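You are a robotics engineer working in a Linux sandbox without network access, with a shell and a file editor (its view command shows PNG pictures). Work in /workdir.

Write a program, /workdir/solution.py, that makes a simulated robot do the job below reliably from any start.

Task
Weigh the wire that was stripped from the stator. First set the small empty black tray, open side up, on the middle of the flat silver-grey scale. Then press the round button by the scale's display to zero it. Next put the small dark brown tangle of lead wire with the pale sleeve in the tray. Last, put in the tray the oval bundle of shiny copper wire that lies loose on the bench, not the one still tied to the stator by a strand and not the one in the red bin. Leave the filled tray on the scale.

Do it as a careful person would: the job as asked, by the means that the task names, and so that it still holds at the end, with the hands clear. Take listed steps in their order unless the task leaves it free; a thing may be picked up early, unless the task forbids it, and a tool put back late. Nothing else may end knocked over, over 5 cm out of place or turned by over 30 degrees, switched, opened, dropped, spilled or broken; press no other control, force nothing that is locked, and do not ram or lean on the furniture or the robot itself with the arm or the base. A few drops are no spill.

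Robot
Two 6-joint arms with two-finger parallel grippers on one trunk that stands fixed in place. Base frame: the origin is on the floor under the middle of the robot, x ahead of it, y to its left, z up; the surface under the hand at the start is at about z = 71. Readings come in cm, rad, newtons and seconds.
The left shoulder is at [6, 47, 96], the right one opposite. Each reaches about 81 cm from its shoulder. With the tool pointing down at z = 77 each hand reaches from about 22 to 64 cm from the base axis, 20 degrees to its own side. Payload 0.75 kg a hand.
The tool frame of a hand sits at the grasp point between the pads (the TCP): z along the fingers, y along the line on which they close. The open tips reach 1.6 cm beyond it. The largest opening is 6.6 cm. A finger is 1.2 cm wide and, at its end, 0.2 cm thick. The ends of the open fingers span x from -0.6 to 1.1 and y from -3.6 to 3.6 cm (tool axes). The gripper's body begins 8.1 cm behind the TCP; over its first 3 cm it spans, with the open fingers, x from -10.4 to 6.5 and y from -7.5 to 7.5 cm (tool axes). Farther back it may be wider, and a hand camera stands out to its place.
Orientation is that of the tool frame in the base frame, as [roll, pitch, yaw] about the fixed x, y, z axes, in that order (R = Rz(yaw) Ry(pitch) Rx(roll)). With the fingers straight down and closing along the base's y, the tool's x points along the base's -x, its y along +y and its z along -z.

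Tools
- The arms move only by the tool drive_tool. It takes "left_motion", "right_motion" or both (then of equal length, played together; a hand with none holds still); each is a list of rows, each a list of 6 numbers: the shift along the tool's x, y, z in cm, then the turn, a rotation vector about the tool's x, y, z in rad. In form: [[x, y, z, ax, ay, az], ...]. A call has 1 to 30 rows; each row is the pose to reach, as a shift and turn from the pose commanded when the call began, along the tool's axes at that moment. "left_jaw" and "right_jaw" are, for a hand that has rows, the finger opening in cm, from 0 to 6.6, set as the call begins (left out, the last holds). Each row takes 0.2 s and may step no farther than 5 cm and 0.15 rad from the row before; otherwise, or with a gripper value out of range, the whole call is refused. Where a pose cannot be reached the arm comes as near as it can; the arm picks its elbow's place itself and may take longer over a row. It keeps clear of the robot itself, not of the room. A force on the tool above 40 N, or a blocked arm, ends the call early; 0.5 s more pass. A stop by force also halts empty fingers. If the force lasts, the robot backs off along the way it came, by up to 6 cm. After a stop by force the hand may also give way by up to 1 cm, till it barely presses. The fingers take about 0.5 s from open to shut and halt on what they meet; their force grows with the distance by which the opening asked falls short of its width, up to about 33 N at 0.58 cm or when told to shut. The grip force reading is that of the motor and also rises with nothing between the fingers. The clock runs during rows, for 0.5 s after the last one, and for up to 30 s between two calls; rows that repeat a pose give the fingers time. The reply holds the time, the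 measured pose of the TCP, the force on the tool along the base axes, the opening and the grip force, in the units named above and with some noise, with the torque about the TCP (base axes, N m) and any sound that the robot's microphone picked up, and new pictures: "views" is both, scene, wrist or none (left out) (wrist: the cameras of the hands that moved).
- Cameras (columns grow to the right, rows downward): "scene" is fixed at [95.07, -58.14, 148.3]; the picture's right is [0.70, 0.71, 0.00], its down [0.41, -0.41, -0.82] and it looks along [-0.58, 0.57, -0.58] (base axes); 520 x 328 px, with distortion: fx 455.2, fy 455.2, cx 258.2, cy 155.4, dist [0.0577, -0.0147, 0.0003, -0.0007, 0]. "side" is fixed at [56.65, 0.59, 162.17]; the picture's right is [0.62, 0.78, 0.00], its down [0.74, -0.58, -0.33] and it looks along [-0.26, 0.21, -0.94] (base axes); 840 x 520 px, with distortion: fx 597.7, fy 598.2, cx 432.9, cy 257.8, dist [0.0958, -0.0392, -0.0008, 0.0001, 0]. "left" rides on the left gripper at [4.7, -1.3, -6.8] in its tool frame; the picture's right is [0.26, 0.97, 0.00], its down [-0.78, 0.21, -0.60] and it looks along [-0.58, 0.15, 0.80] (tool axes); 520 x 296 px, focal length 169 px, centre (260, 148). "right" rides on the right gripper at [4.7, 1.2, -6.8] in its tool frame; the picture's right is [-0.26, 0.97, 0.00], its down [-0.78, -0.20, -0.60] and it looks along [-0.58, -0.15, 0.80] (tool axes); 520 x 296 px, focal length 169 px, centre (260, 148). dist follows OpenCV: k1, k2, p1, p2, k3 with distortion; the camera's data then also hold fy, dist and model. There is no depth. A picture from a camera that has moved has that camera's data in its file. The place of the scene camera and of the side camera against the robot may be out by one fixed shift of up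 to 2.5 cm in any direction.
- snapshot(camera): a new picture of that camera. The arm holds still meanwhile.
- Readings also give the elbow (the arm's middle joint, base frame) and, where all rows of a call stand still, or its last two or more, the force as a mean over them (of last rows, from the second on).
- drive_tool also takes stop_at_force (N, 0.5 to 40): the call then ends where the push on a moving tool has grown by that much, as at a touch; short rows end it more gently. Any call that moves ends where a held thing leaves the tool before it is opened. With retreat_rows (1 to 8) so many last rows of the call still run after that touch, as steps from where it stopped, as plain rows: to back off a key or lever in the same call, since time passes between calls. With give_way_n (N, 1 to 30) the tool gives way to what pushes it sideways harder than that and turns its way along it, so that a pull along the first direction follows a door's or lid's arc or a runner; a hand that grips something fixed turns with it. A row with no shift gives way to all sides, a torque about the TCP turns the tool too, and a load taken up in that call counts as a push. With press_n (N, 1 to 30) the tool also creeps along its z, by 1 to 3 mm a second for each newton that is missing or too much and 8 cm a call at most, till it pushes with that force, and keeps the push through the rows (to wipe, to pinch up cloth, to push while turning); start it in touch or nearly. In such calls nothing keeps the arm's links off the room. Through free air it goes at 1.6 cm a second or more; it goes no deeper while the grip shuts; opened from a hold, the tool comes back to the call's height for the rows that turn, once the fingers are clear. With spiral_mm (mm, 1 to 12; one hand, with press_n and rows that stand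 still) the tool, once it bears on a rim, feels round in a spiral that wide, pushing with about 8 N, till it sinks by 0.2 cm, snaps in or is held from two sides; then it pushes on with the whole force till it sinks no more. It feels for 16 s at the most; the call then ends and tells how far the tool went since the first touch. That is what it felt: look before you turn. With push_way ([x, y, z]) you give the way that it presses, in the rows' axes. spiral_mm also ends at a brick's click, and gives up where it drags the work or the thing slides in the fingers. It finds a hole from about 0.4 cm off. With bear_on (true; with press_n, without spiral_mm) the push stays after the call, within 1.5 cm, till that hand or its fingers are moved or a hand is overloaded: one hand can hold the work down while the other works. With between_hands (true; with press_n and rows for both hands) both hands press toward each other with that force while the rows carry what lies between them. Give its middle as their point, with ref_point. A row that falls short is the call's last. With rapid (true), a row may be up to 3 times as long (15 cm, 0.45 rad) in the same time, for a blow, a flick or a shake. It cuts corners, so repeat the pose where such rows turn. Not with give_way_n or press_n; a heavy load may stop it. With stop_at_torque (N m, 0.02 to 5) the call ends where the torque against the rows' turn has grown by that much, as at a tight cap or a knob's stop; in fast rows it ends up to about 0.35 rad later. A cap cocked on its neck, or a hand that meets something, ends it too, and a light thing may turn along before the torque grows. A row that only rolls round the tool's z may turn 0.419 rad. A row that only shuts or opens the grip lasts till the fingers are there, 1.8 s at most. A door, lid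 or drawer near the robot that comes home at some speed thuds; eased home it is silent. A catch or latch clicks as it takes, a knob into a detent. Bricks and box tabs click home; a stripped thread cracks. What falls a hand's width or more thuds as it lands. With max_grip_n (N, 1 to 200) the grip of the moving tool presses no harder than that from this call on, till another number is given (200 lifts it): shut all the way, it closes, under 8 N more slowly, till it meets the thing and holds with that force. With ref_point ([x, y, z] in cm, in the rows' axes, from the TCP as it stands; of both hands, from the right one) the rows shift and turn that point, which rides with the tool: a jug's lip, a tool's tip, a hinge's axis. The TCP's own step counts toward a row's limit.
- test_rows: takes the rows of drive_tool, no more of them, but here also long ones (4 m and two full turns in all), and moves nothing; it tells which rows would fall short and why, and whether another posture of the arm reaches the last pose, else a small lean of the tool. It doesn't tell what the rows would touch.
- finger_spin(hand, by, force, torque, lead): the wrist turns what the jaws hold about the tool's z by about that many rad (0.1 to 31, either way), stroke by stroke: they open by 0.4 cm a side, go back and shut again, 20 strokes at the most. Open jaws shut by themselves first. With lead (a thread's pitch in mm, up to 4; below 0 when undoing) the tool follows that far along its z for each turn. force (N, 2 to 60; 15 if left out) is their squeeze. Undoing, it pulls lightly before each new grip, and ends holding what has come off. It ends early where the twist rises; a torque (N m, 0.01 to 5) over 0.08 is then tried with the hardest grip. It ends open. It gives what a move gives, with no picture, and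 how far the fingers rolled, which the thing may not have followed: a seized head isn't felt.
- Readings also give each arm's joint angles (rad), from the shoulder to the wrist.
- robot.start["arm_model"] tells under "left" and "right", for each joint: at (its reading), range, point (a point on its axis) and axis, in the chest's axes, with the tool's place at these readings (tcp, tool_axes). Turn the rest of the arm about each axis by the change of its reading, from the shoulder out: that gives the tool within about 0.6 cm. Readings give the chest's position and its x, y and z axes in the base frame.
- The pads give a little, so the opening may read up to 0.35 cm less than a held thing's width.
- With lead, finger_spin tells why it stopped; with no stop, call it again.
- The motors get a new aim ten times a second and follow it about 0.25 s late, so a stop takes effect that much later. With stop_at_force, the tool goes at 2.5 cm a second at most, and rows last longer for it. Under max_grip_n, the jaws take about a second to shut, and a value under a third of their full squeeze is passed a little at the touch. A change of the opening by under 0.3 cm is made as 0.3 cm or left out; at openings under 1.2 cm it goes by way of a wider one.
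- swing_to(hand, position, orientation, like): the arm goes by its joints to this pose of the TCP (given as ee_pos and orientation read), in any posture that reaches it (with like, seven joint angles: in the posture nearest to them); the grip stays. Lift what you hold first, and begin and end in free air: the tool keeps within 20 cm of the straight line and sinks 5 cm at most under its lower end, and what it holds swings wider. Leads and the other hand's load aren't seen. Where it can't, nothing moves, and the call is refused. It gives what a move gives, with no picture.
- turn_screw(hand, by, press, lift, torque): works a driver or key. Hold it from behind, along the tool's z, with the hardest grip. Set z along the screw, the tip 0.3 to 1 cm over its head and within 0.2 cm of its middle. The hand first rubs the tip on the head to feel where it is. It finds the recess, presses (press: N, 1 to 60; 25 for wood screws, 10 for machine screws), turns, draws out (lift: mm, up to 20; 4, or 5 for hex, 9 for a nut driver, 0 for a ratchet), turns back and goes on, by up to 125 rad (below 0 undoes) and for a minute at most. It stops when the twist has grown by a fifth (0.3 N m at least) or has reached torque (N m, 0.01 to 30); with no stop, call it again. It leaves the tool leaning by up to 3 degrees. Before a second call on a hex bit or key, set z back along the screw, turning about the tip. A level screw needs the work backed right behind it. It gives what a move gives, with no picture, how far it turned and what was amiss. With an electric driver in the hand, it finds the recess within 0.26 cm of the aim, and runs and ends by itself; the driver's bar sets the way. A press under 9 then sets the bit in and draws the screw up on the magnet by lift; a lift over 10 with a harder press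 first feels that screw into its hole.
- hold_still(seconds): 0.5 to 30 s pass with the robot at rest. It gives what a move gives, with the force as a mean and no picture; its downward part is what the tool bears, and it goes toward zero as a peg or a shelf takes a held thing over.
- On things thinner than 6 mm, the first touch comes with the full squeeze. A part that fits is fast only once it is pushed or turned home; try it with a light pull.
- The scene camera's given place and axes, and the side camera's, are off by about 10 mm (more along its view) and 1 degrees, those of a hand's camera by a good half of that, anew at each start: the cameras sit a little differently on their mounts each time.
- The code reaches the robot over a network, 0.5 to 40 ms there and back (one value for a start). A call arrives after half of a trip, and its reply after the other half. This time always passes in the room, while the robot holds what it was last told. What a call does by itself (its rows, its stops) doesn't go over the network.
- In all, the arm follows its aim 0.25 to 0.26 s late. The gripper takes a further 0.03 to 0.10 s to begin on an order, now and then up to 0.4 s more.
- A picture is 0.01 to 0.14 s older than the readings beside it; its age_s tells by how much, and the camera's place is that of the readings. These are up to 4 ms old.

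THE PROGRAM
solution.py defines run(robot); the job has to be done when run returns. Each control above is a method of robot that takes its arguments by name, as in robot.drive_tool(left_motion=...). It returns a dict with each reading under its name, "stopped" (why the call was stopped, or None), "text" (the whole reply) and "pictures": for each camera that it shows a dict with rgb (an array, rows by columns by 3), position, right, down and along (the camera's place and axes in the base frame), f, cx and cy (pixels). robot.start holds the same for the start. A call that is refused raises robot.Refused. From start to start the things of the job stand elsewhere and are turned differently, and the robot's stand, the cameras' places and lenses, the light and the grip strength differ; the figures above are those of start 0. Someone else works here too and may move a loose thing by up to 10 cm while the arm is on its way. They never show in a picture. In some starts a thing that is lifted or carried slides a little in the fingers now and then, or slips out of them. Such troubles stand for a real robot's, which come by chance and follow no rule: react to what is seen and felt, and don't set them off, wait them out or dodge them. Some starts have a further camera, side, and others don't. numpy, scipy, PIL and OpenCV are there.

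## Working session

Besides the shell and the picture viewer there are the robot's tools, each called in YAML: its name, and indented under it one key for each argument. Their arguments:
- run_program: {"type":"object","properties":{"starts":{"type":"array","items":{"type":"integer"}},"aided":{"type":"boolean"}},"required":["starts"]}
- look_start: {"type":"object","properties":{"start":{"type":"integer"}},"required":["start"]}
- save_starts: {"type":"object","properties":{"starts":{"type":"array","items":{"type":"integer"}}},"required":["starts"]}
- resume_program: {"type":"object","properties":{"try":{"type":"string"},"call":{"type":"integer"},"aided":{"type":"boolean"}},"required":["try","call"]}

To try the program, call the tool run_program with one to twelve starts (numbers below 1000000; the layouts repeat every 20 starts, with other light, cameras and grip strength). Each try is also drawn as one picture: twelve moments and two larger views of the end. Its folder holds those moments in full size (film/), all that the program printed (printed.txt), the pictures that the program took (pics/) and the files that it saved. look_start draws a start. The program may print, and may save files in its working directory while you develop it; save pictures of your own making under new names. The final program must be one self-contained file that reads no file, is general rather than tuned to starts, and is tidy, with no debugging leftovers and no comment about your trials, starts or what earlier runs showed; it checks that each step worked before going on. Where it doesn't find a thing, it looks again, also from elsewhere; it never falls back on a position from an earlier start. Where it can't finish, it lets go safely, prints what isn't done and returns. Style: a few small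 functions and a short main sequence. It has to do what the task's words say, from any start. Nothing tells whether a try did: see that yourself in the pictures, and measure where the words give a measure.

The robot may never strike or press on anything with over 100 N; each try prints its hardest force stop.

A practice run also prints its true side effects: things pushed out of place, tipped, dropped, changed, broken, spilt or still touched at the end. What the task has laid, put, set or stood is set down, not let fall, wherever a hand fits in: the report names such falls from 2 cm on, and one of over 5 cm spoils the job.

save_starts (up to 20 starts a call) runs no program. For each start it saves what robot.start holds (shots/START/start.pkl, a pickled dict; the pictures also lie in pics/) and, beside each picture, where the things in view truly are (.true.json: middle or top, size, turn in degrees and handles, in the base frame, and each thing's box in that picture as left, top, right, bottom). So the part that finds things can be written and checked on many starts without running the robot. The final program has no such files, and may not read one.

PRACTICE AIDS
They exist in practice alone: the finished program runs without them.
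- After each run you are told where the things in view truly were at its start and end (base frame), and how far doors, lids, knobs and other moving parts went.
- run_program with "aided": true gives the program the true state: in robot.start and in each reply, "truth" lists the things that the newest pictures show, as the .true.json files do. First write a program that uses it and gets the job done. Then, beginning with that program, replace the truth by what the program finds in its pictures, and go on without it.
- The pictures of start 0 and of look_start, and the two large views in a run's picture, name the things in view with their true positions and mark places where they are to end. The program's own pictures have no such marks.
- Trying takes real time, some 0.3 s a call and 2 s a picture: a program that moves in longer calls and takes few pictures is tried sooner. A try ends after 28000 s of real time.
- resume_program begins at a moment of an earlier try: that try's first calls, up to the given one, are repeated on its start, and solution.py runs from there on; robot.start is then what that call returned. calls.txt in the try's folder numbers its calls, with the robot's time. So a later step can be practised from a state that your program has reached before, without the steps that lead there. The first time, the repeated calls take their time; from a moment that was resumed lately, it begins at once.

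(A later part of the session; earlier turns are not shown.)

View /workdir/dev/m0.png

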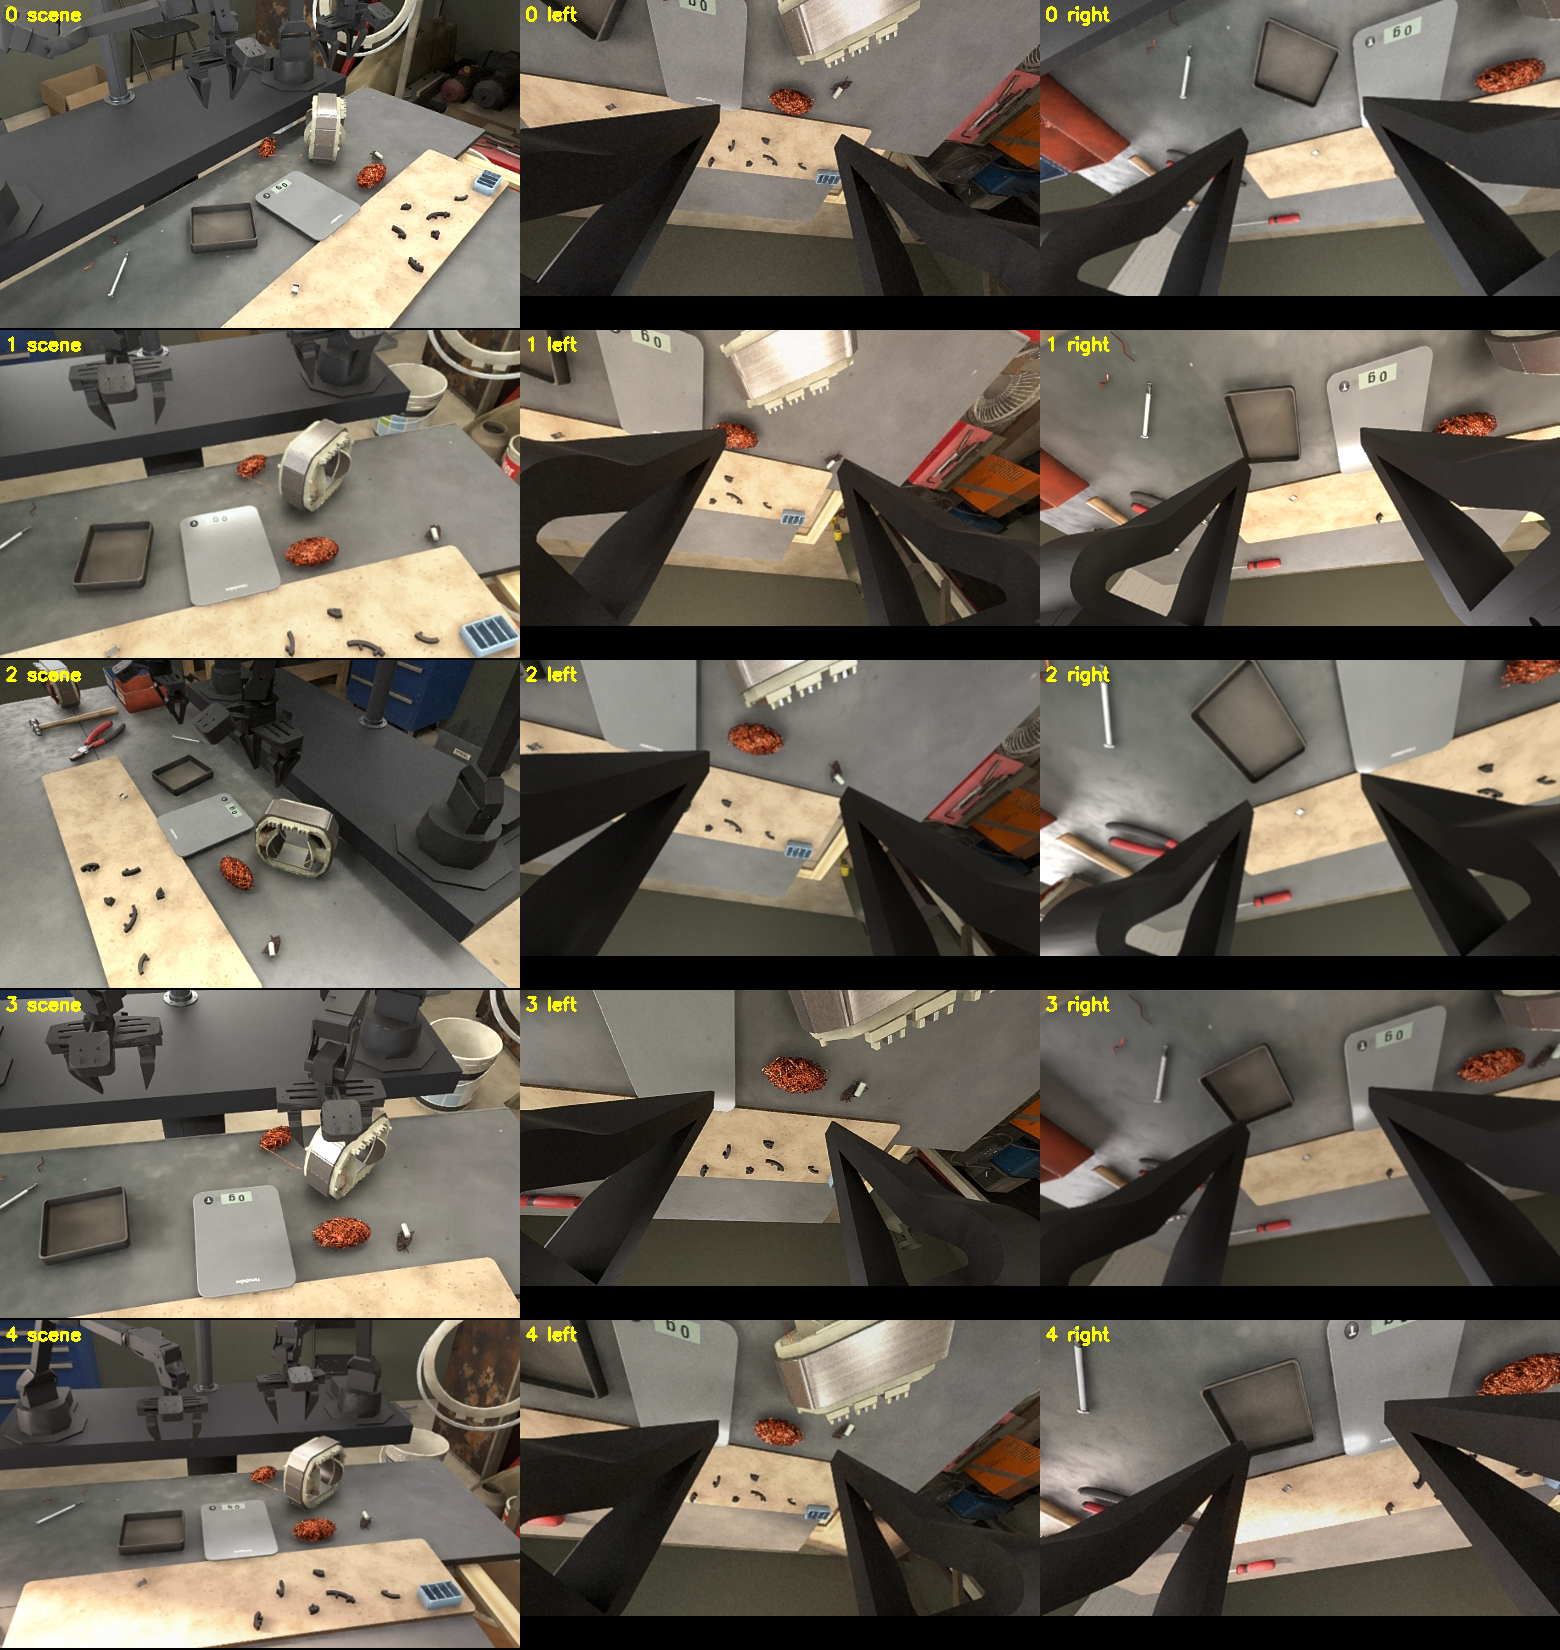

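View /workdir/dev/m1.png

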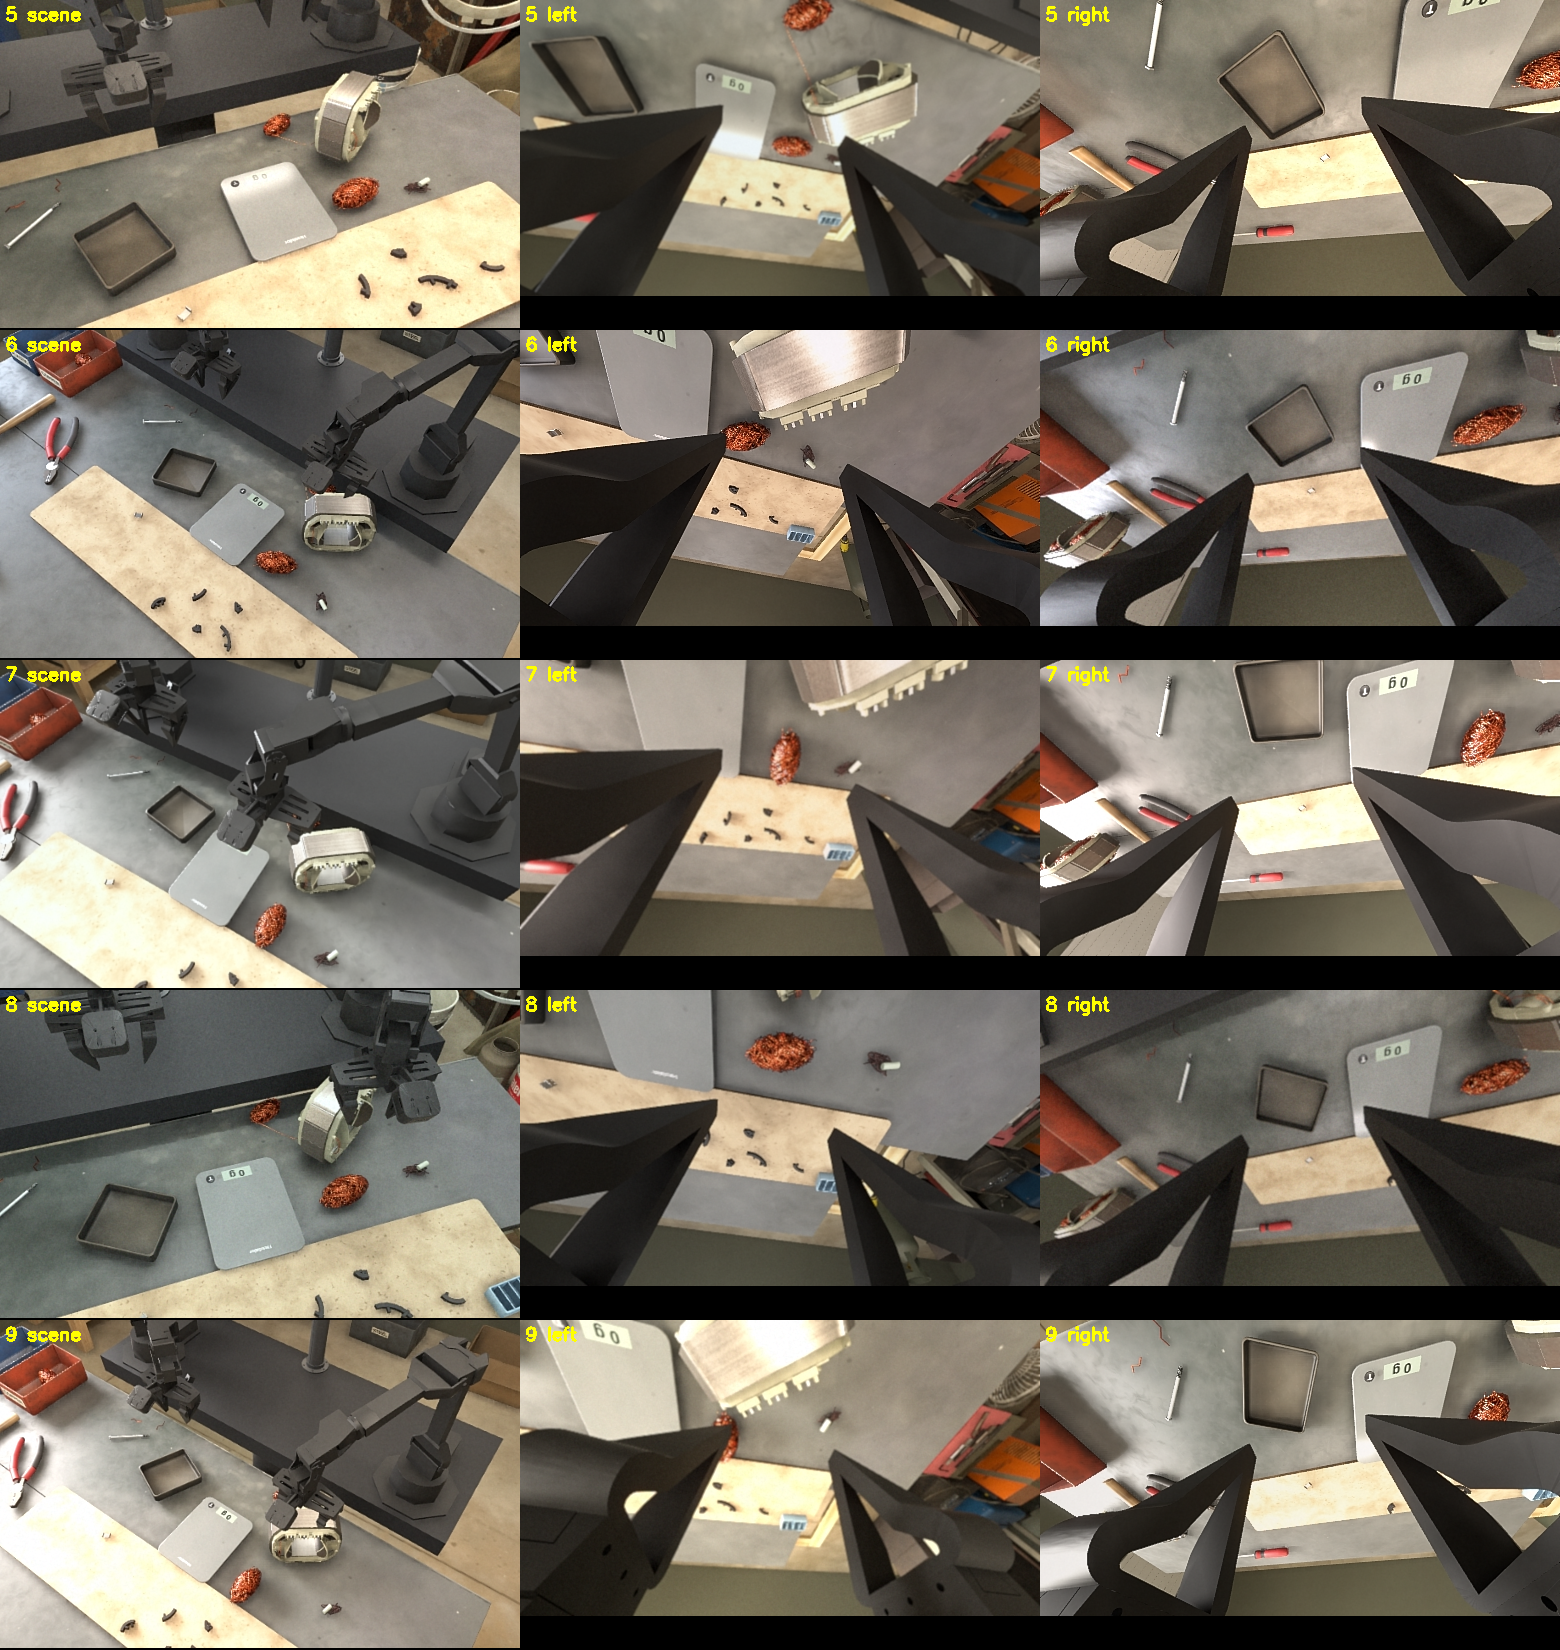

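View /workdir/shots/0/pics/000_side.png

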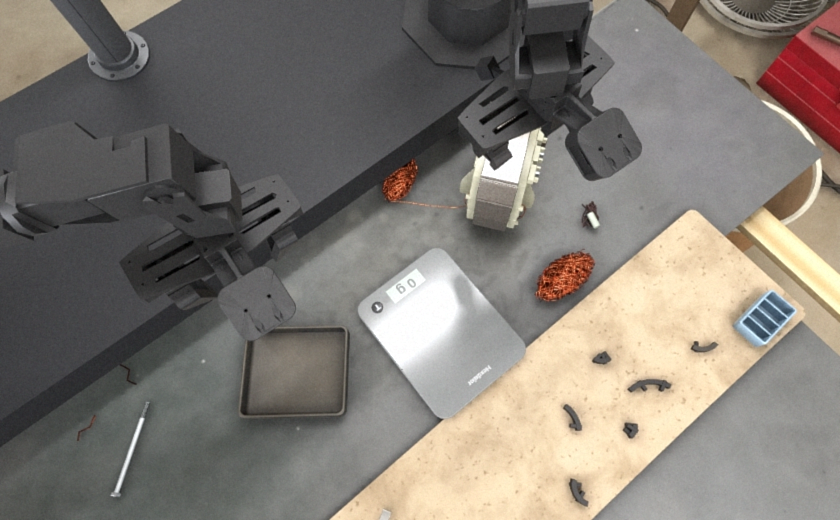

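View /workdir/dev/m2.png

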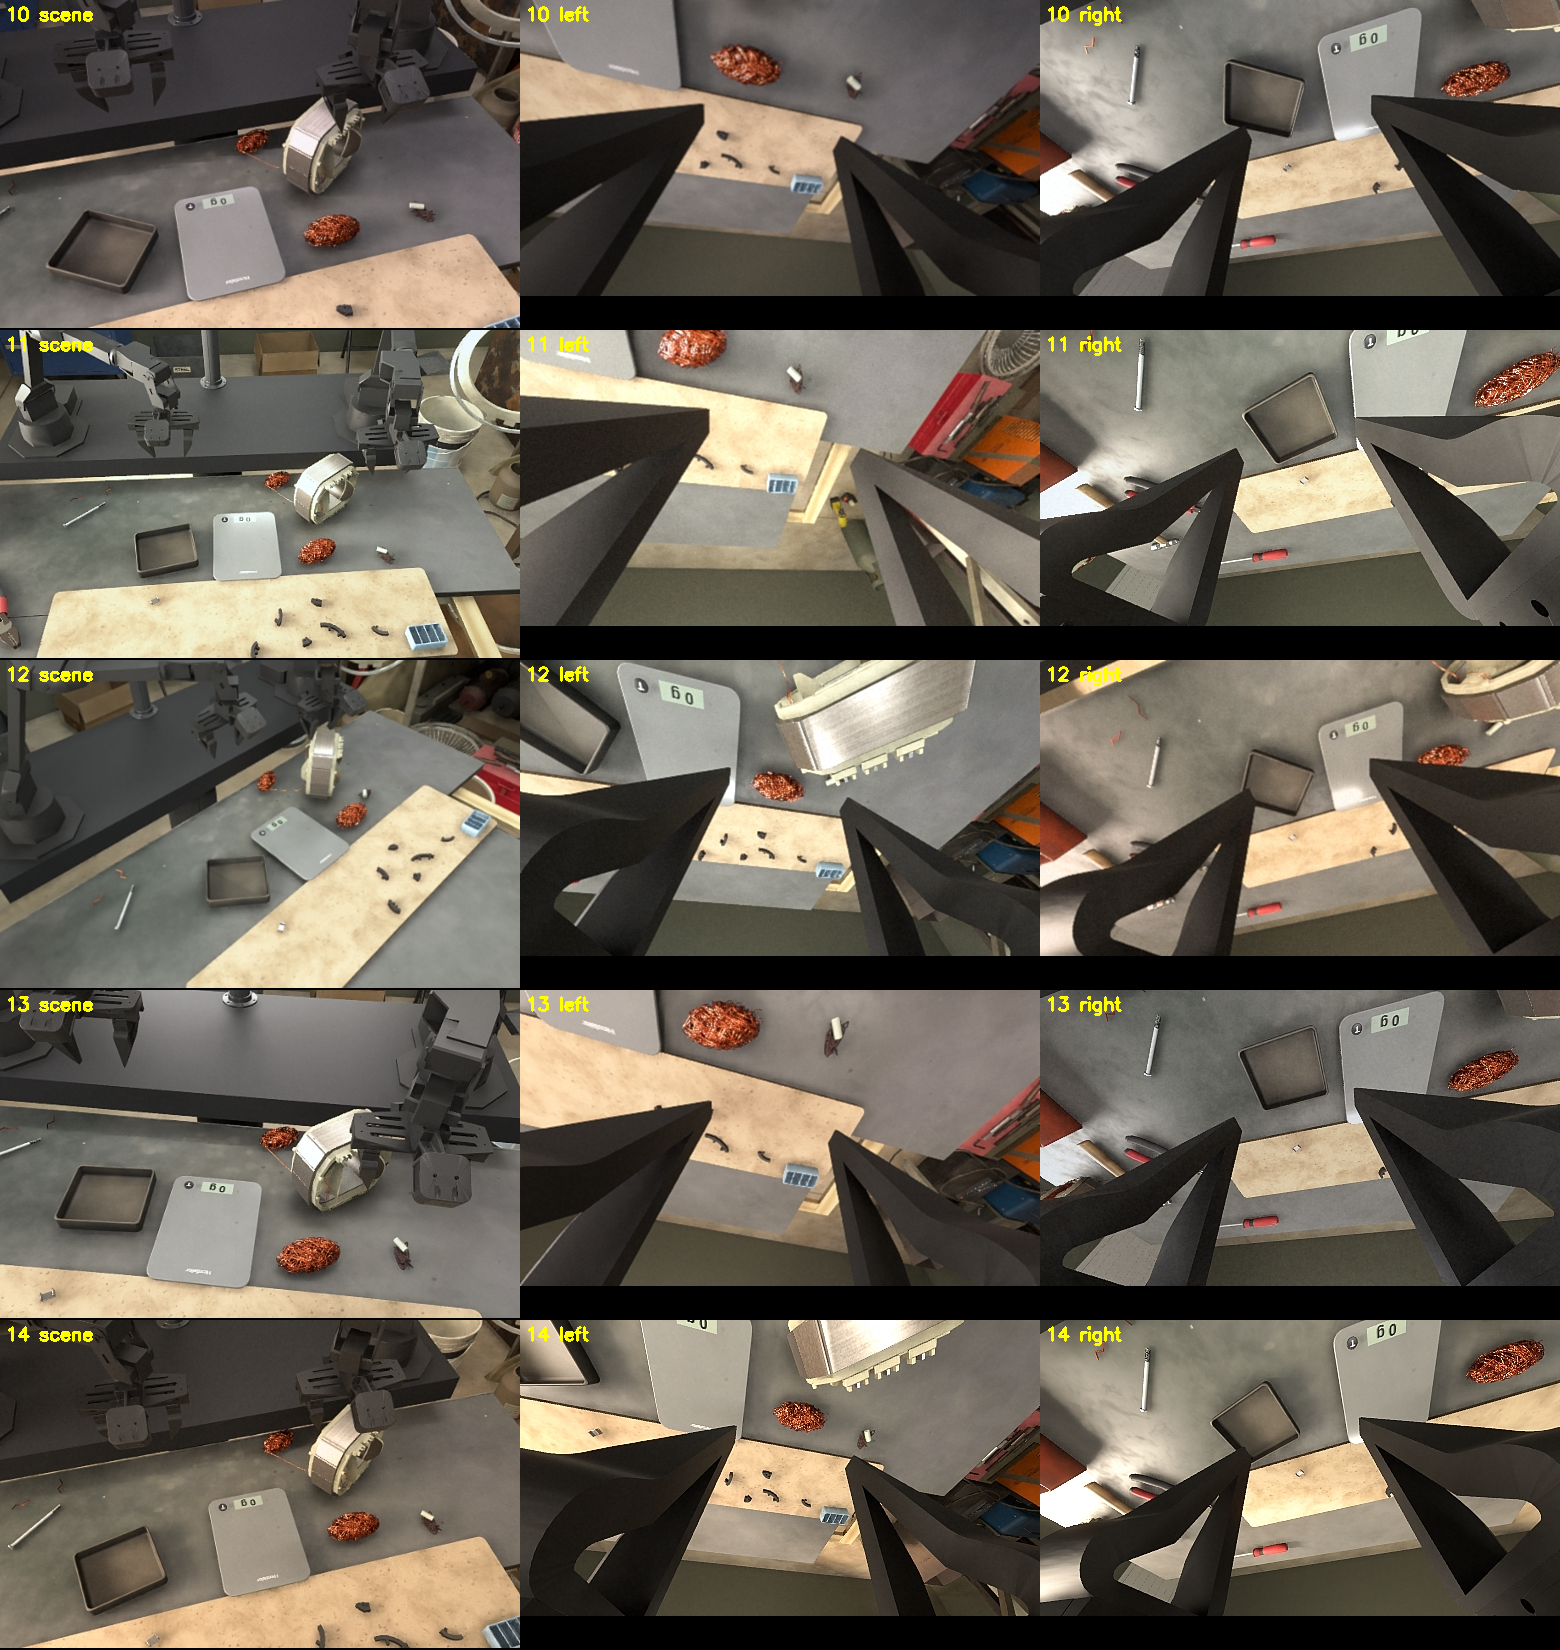

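View /workdir/dev/m3.png

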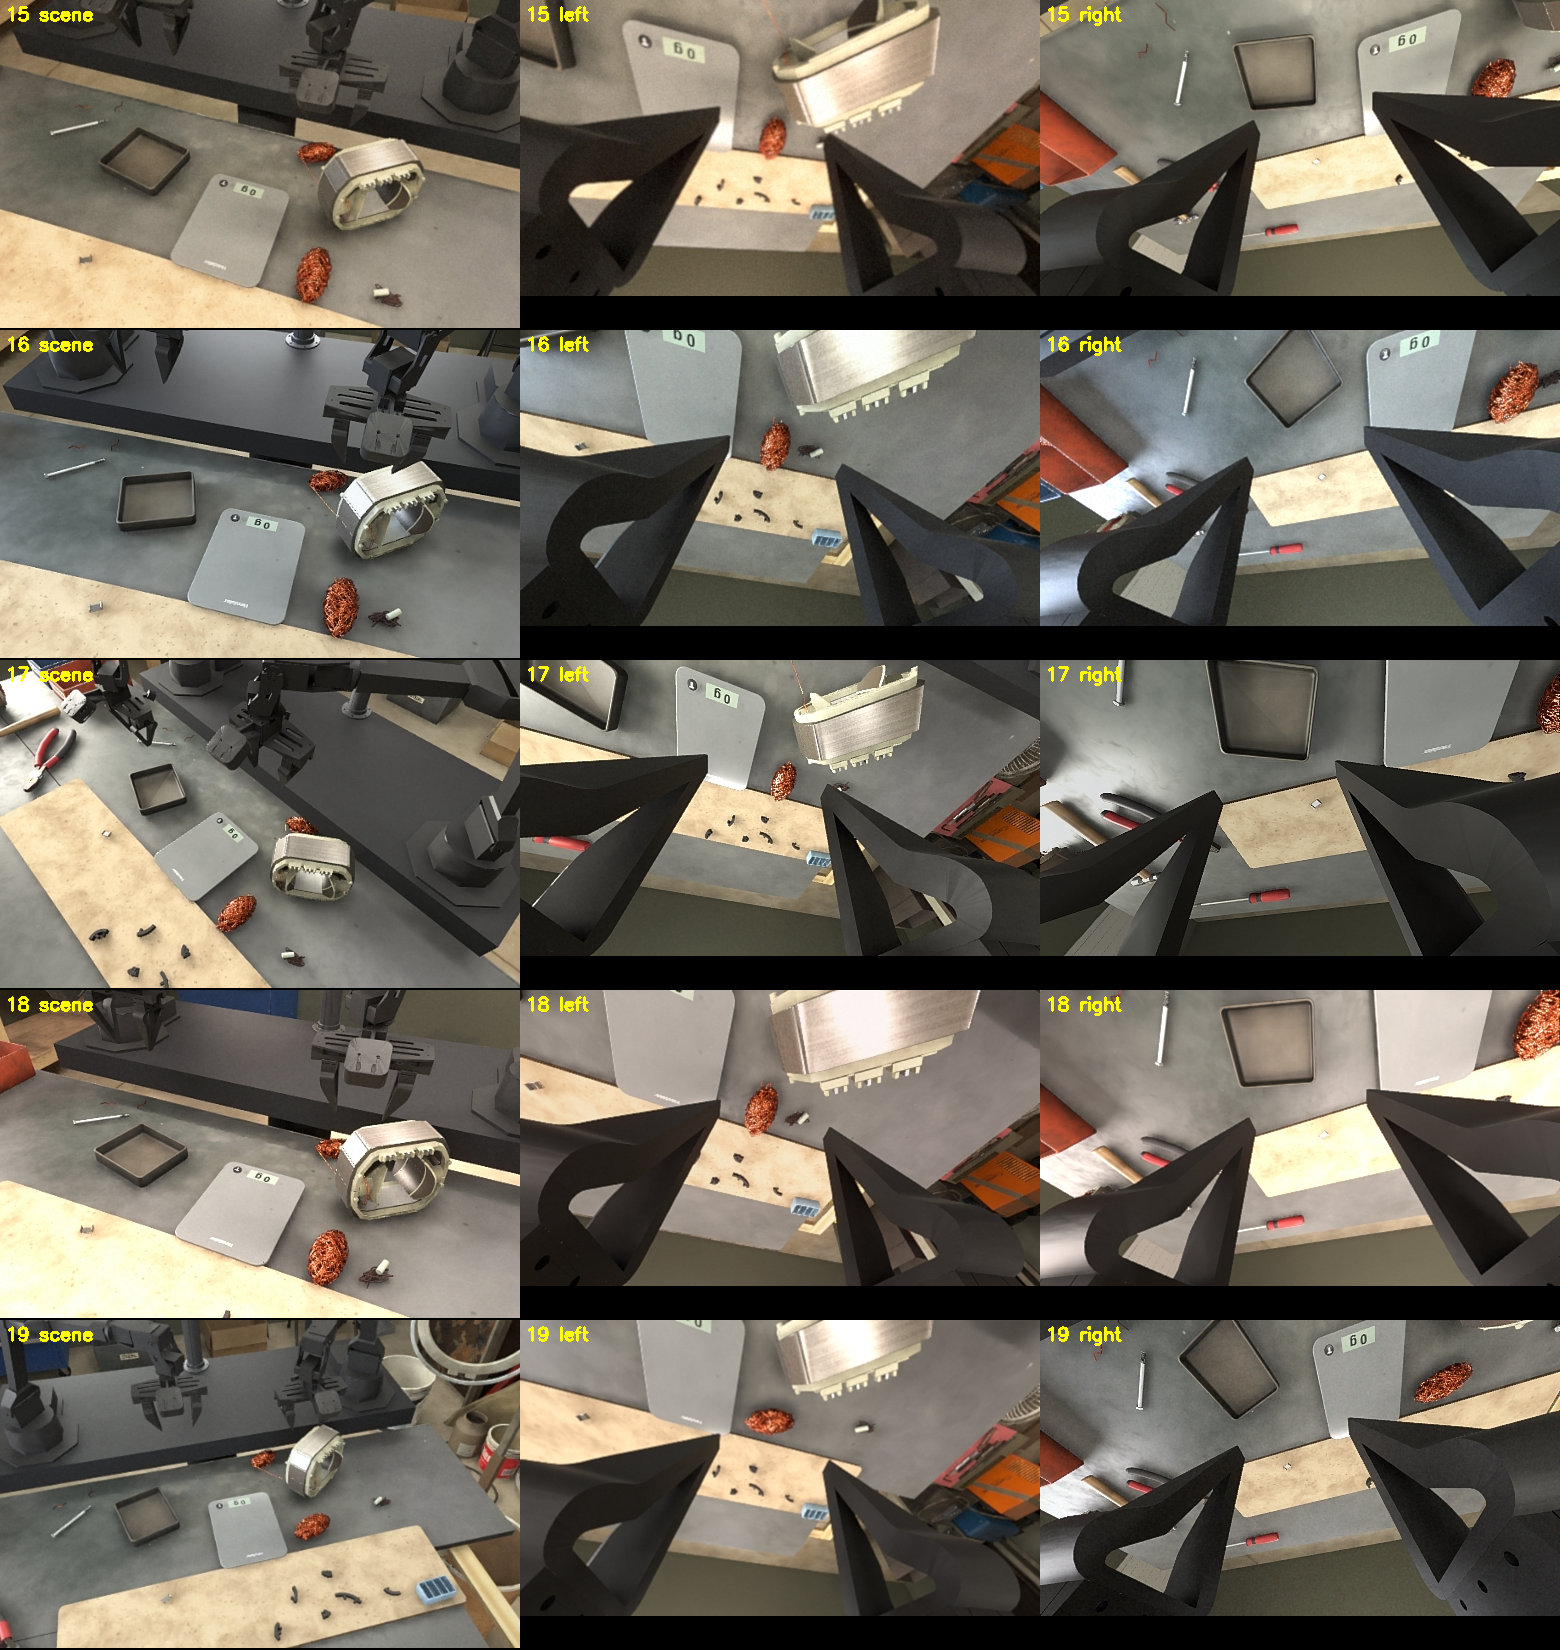

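```bash
cd /workdir; cat > dev/base.py <<'E'
import pickle
import numpy as np
from scipy.spatial.transform import Rotation as Rot
DOWN = np.diag([-1.0, 1.0, -1.0])
LOG=[]
def rv(v): return Rot.from_rotvec(v).as_matrix()
def orient(yaw=0, pitch=0, roll=0):
    # pitch>0: fingers lean toward the tool's -x (forward)
    return rv([0,0,np.radians(yaw)]) @ DOWN @ rv([0,-np.radians(pitch),0]) @ rv([np.radians(roll),0,0])
class Arm:
    def __init__(s, robot, side):
        s.r, s.side, s.last = robot, side, robot.start
    @property
    def p(s): return np.array(s.last[s.side+'_ee_pos'])
    @property
    def R(s): return Rot.from_euler('xyz', s.last[s.side+'_orientation']).as_matrix()
    def go(s, p, R=None, jaw=None, step=3.0, hold=1, tag='', **kw):
        R = s.R if R is None else R
        d = s.R.T @ (np.array(p,float)-s.p); a = Rot.from_matrix(s.R.T@R).as_rotvec()
        n = int(max(1, np.ceil(np.linalg.norm(d)/step), np.ceil(np.linalg.norm(a)/0.12)))
        n = min(n, 30-hold)
        rows = [list(map(float,np.r_[d,a]*min(1,(i+1)/n))) for i in range(n+hold)]
        kw[s.side+'_motion']=rows
        if jaw is not None: kw[s.side+'_jaw']=jaw
        s.last = s.r.drive_tool(**kw)
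        L=s.last
        print(tag,s.side,'t',L['time_s'],'to',np.round(p,2),'err',np.round(s.p-p,2),'aerr',np.round(np.degrees(Rot.from_matrix(s.R@R.T).as_rotvec()),1),'F',L[s.side+'_force'],'gap',L[s.side+'_finger_gap'],L[s.side+'_grasp_force'],'stop',L['stopped'])
        return s.last
    def snap(s, tag='', cam=None):
        r = s.r.snapshot(camera=cam or s.side)
        r=dict(r); r['tag']=tag; r['read']={k:v for k,v in s.last.items() if k not in('pictures','truth')}
        LOG.append(r); return r
def save():
    pickle.dump(LOG,open('log.pkl','wb'))
def truth(r):
    t=r['truth']
    if isinstance(t,dict): t=t.get('things',t)
    return {x['name']:x for x in t}
E
cat > dev/e1.py <<'E'
def run(robot):
    print(type(robot.start['truth']), str(robot.start['truth'])[:300])
    T=truth(robot.start)
    tray=np.array(T['small tray']['centre']); sc=np.array(T['scrap scale']['centre']); tg=np.array(T['lead wire tangle']['centre']); bu=np.array(T['finished copper bundle']['centre'])
    L,R=Arm(robot,'left'),Arm(robot,'right')
    LOG.append(dict(robot.start,tag='start'))
    L.go([35,50,104],orient())
    for off,yaw,pitch in [((-3,0,25),0,0),((-3,0,25),0,0),((-3,0,15),0,0),((-3,0,10),0,0),((-3,0,15),60,0),((-3,0,15),-60,0),((-6,0,15),0,25),((0,0,15),0,-20)]:
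        R.go(tray+off,orient(yaw,pitch)); r=R.snap('tray')
    print(r.keys(), r['text'])
    for off,yaw,pitch in [((-10,-8,22),0,0),((-10,-8,22),55,20),((-10,-8,12),55,20),((-10,-7,6),55,20)]:
        R.go(sc+off,orient(yaw,pitch)); R.snap('scale')
    R.go([30,-25,100],orient())
    L.go([42,35,100],orient())
    for tgt,off,yaw,pitch in [(tg,(0,0,22),0,0),(tg,(2,0,12),0,0),(tg,(2,0,22),0,0),(bu,(2,-2,22),0,0),(bu,(2,-2,12),0,0),(sc,(-4,3,24),0,0),(sc,(-4,3,24),-45,0),(sc,(-4,3,15),-45,10),(sc,(-4,3,24),-90,0)]:
        L.go(tgt+off,orient(yaw,pitch)); L.snap('left')
    L.go(L.p,jaw=0,hold=4); L.snap('closed')
    L.go(L.p,jaw=3,hold=4); L.snap('half')
    save()
E
cat dev/base.py dev/e1.py > solution.py
```

```text
(no output)
```

run_program:
  starts: [1]
  aided: true

```text
start 1: the program ran to its end; ended at 53 s after 49 calls; force stops 0; side effects: none; picture: runs/002_start1/film.png
truly, at the start (base frame, cm): small tray middle [41.1, -13.6, 72.5], turned 169.0 degrees; scrap scale pan top [47.8, 8.0, 72.8], turned -90.0 degrees; scrap scale tare button middle [37.4, 2.5, 72.9], slid to -0.0 (shut 0.0, open 0.2); lead wire tangle middle [51.9, 50.2, 72.2], turned -46.0 degrees; finished copper bundle middle [51.0, 24.1, 73.3], turned -91.0 degrees; terminal winding frame middle [36.6, 33.1, 79.2], turned -53.0 degrees; nearly stripped stator middle [33.3, 30.6, 79.1], turned -53.0 degrees; plain winding frame middle [30.0, 28.1, 79.1], turned -53.0 degrees; copper wire middle [35.7, 24.3, 77.1]; scrap scale middle [46.0, 8.0, 71.9], turned -90.0 degrees; copper wire ball middle [22.1, 18.7, 72.8], turned -62.0 degrees; spring clip middle [61.3, -14.2, 72.6], turned -60.0 degrees; broken plastic piece middle [64.4, 23.8, 72.8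], turned -80.0 degrees; copper lead snip middle [22.1, -31.8, 71.2], turned 0.0 degrees; long bolt middle [31.6, -36.2, 71.4], turned 132.0 degrees; plywood board middle [67.6, 7.3, 71.6], turned -89.0 degrees
truly, at the end (base frame, cm): small tray middle [41.1, -13.6, 72.5], turned 169.0 degrees; scrap scale pan top [47.8, 8.0, 72.8], turned -90.0 degrees; scrap scale tare button middle [37.4, 2.5, 72.9], slid to -0.0 (shut 0.0, open 0.2); lead wire tangle middle [51.9, 50.2, 72.2], turned -46.0 degrees; finished copper bundle middle [51.0, 24.1, 73.3], turned -91.0 degrees; copper wire middle [35.7, 24.3, 77.1]; scrap scale middle [46.0, 8.0, 71.9], turned -90.0 degrees; plain winding frame middle [30.0, 28.1, 79.1], turned -53.0 degrees; nearly stripped stator middle [33.3, 30.6, 79.1], turned -53.0 degrees; terminal winding frame middle [36.6, 33.1, 79.2], turned -53.0 degrees; copper lead snip middle [22.1, -31.8, 71.2], turned 0.0 degrees; long bolt middle [31.6, -36.2, 71.4], turned 132.0 degrees; copper wire ball middle [22.1, 18.7, 72.8], turned -62.0 degrees; copper lead snip middle [25.1, -39.9, 71.2], turned -70.0 degrees; broken plastic piece middle [64.4, 23.8, 72.8], turned -80.0 degrees; broken plastic piece middle [67.6, 14.6, 72.8], turned 50.0 degrees
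truly, parts that move: scrap scale tare button slides from 0 (shut) to 2 (open) mm: -0 at the start, -0 to -0 on the way, -0 at the end
o [ 38.1 -13.6  87.5] err [ 0.15 -0.15  0.15] aerr [0.1 0.2 0. ] F [-0.4, -3.0, -8.8] gap 6.6 0.0 stop None
 right t 17.3 to [ 35.1 -13.6  87.5] err [0.31 0.27 0.48] aerr [ 0.4 -0.9 -0.7] F [8.8, 14.6, -3.8] gap 6.6 0.1 stop None
 right t 19.5 to [ 41.1 -13.6  87.5] err [-0.34  0.15  1.05] aerr [ 0.9 -0.9  0.7] F [-20.0, -14.2, -1.9] gap 6.6 0.1 stop None
dict_keys(['stopped', 'text', 'taken', 'truth', 'pictures', 'tag', 'read']) taken
 right t 21.5 to [36.   0.  93.9] err [ 0.23 -0.13 -0.03] aerr [-0.1  0.5 -0.2] F [-17.5, -27.4, -7.4] gap 6.6 0.1 stop None
 right t 24.0 to [36.   0.  93.9] err [-0.03  0.22 -1.75] aerr [-1.6  0.7  0.1] F [11.6, 20.5, 0.6] gap 6.6 0.1 stop None
 right t 25.4 to [36.   0.  83.9] err [0.26 0.31 2.28] aerr [ 2.  -1.1  0.4] F [1.4, 2.6, 4.9] gap 6.6 0.1 stop None
 right t 26.7 to [36.   1.  77.9] err [-0.03 -0.66 -0.4 ] aerr [-0.5  0.3 -0.3] F [-9.6, -17.4, 4.3] gap 6.6 0.0 stop None
 right t 29.9 to [ 30 -25 100] err [ 0.07  0.44 -0.7 ] aerr [0.2 0.4 0.3] F [10.0, 10.0, 0.5] gap 6.6 0.2 stop None
 left t 31.8 to [ 42  35 100] err [-0.48  0.3   0.32] aerr [ 0.  -0.2 -0.1] F [-13.1, 3.8, -5.1] gap 6.6 0.1 stop None
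 left t 33.9 to [51.9 50.2 94.2] err [-0.06 -0.35  0.16] aerr [-0.1 -0.4  0.1] F [-18.8, -2.3, -4.6] gap 6.6 0.1 stop None
 left t 35.5 to [53.9 50.2 84.2] err [0.21 0.14 0.26] aerr [-0.1 -0.1  0.1] F [-6.3, -1.8, 2.9] gap 6.6 0.1 stop None
 left t 37.0 to [53.9 50.2 94.2] err [-0.37 -0.03 -2.05] aerr [-0.3  2.1  0.1] F [-3.2, 0.5, -9.5] gap 6.6 0.1 stop None
 left t 39.8 to [53.  22.1 95.3] err [0.12 0.43 1.47] aerr [ 0.7 -1.9 -0.1] F [-7.8, 4.6, -0.8] gap 6.6 0.1 stop None
 left t 41.4 to [53.  22.1 85.3] err [ 0.3  -0.19  0.49] aerr [ 0.  -0.8 -0.2] F [4.6, -1.8, 6.2] gap 6.6 0.2 stop None
 left t 43.5 to [42.  11.  95.9] err [ 0.04  0.24 -2.52] aerr [2.  2.  0.3] F [-2.2, 3.4, -8.9] gap 6.6 0.1 stop None
 left t 45.8 to [42.  11.  95.9] err [ 0.08 -0.06  0.14] aerr [-0.2  0.1 -0.2] F [-2.8, 3.3, -8.2] gap 6.6 0.0 stop None
 left t 47.3 to [42.  11.  86.9] err [ 0.34 -0.45  0.95] aerr [-0.7 -0.6  0.3] F [13.3, -12.5, -1.1] gap 6.6 0.1 stop None
 left t 49.5 to [42.  11.  95.9] err [-0.3   0.39  0.88] aerr [-0.6 -0.9  0.3] F [-15.2, 17.3, -7.8] gap 6.6 0.0 stop None
 left t 51.4 to [41.7  11.39 96.78] err [ 0.02 -0.03  0.02] aerr [ 0.  -0.  -0.4] F [-10.7, 11.9, -3.0] gap 0.0 15.7 stop None
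 left t 53.2 to [41.72 11.36 96.8 ] err [ 0.   -0.04  0.03] aerr [-0.1  0.   0. ] F [-10.4, 11.4, -3.5] gap 3.0 0.1 stop None
```

```bash
cd /workdir; ls runs/002_start1 runs/002_start1/pics | head -40; head -12 runs/002_start1/printed.txt; head -8 runs/002_start1/calls.txt | cut -c1-200; cat > dev/logm.py <<'E'
import pickle,sys,numpy as np,cv2
L=pickle.load(open(sys.argv[1]+'/log.pkl','rb'))
ims=[]
for i,r in enumerate(L):
    if r['tag']=='start': continue
    for c,p in r['pictures'].items():
        o=np.zeros((296,520,3),np.uint8); im=p['rgb'][:296,:520]; o[:im.shape[0],:im.shape[1]]=im
        cv2.putText(o,f"{i} {r['tag']}",(5,288),0,0.6,(255,255,0),2); ims.append(o)
a,b=(int(sys.argv[2]),int(sys.argv[3])) if len(sys.argv)>2 else (0,99)
ims=ims[a:b]
while len(ims)%3: ims.append(ims[0]*0)
cv2.imwrite('dev/v.png',np.vstack([np.hstack(ims[i:i+3]) for i in range(0,len(ims),3)])[:,:,::-1])
E
python3 dev/logm.py runs/002_start1 0 12; cp dev/v.png dev/v1.png;  python3 dev/logm.py runs/002_start1 12 24
```

```text
runs/002_start1:
calls.txt
film
film.png
log.pkl
pics
printed.txt
solution.py

runs/002_start1/pics:
000_left.json
000_left.png
000_right.json
000_right.png
000_scene.json
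000_scene.png
000_side.json
000_side.png
003_right.json
003_right.png
005_right.json
005_right.png
008_right.json
008_right.png
010_right.json
010_right.png
012_right.json
012_right.png
015_right.json
015_right.png
017_right.json
017_right.png
020_right.json
020_right.png
022_right.json
022_right.png
024_right.json
024_right.png
027_right.json
027_right.png
<class 'list'> [{'name': 'small tray', 'centre': [41.1, -13.6, 72.5], 'size': [15.0, 13.0, 3.0], 'yaw': 169.0, 'tilt': 0, 'foot_top_z': [71.0, 74.0]}, {'name': 'scrap scale pan', 'top': [47.8, 8.0, 72.8], 'size': [14.6, 14.0], 'yaw': -90.0}, {'name': 'scrap scale tare button', 'centre': [37.4, 2.5, 72.9], 'handles
 left t 2.2 to [ 35  50 104] err [ 0.21 -0.15 -0.24] aerr [-0.4  0.6 -0.1] F [13.4, 0.3, 5.6] gap 6.6 0.0 stop None
 right t 3.7 to [ 38.1 -13.6  97.5] err [-0.02  0.14 -0.85] aerr [-0.8  0.7  0.2] F [14.0, 17.4, 2.2] gap 6.6 0.1 stop None
 right t 4.7 to [ 38.1 -13.6  97.5] err [ 0.04 -0.05  0.13] aerr [ 0.2  0.1 -0. ] F [14.9, 16.0, 3.2] gap 6.6 0.0 stop None
 right t 6.2 to [ 38.1 -13.6  87.5] err [0.4  0.16 1.38] aerr [ 1.7 -1.3 -0.3] F [3.2, 2.6, 6.8] gap 6.6 0.0 stop None
 right t 7.6 to [ 38.1 -13.6  82.5] err [-0.08  0.16  0.13] aerr [-0.3 -0.2  0.3] F [2.1, 1.7, 4.7] gap 6.6 0.0 stop None
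 right t 10.2 to [ 38.1 -13.6  87.5] err [-0.56 -0.52 -2.03] aerr [-1.7  1.7 -0.2] F [-1.8, -1.5, -9.6] gap 6.6 0.1 stop None
 right t 14.5 to [ 38.1 -13.6  87.5] err [ 0.15 -0.15  0.15] aerr [0.1 0.2 0. ] F [-0.4, -3.0, -8.8] gap 6.6 0.0 stop None
 right t 17.3 to [ 35.1 -13.6  87.5] err [0.31 0.27 0.48] aerr [ 0.4 -0.9 -0.7] F [8.8, 14.6, -3.8] gap 6.6 0.1 stop None
 right t 19.5 to [ 41.1 -13.6  87.5] err [-0.34  0.15  1.05] aerr [ 0.9 -0.9  0.7] F [-20.0, -14.2, -1.9] gap 6.6 0.1 stop None
dict_keys(['stopped', 'text', 'taken', 'truth', 'pictures', 'tag', 'read']) taken
 right t 21.5 to [36.   0.  93.9] err [ 0.23 -0.13 -0.03] aerr [-0.1  0.5 -0.2] F [-17.5, -27.4, -7.4] gap 6.6 0.1 stop None
1 2.2 s drive_tool
2 3.7 s drive_tool
3 3.8 s snapshot
4 4.7 s drive_tool
5 4.7 s snapshot
6 6.2 s drive_tool
7 6.3 s snapshot
8 7.6 s drive_tool
```

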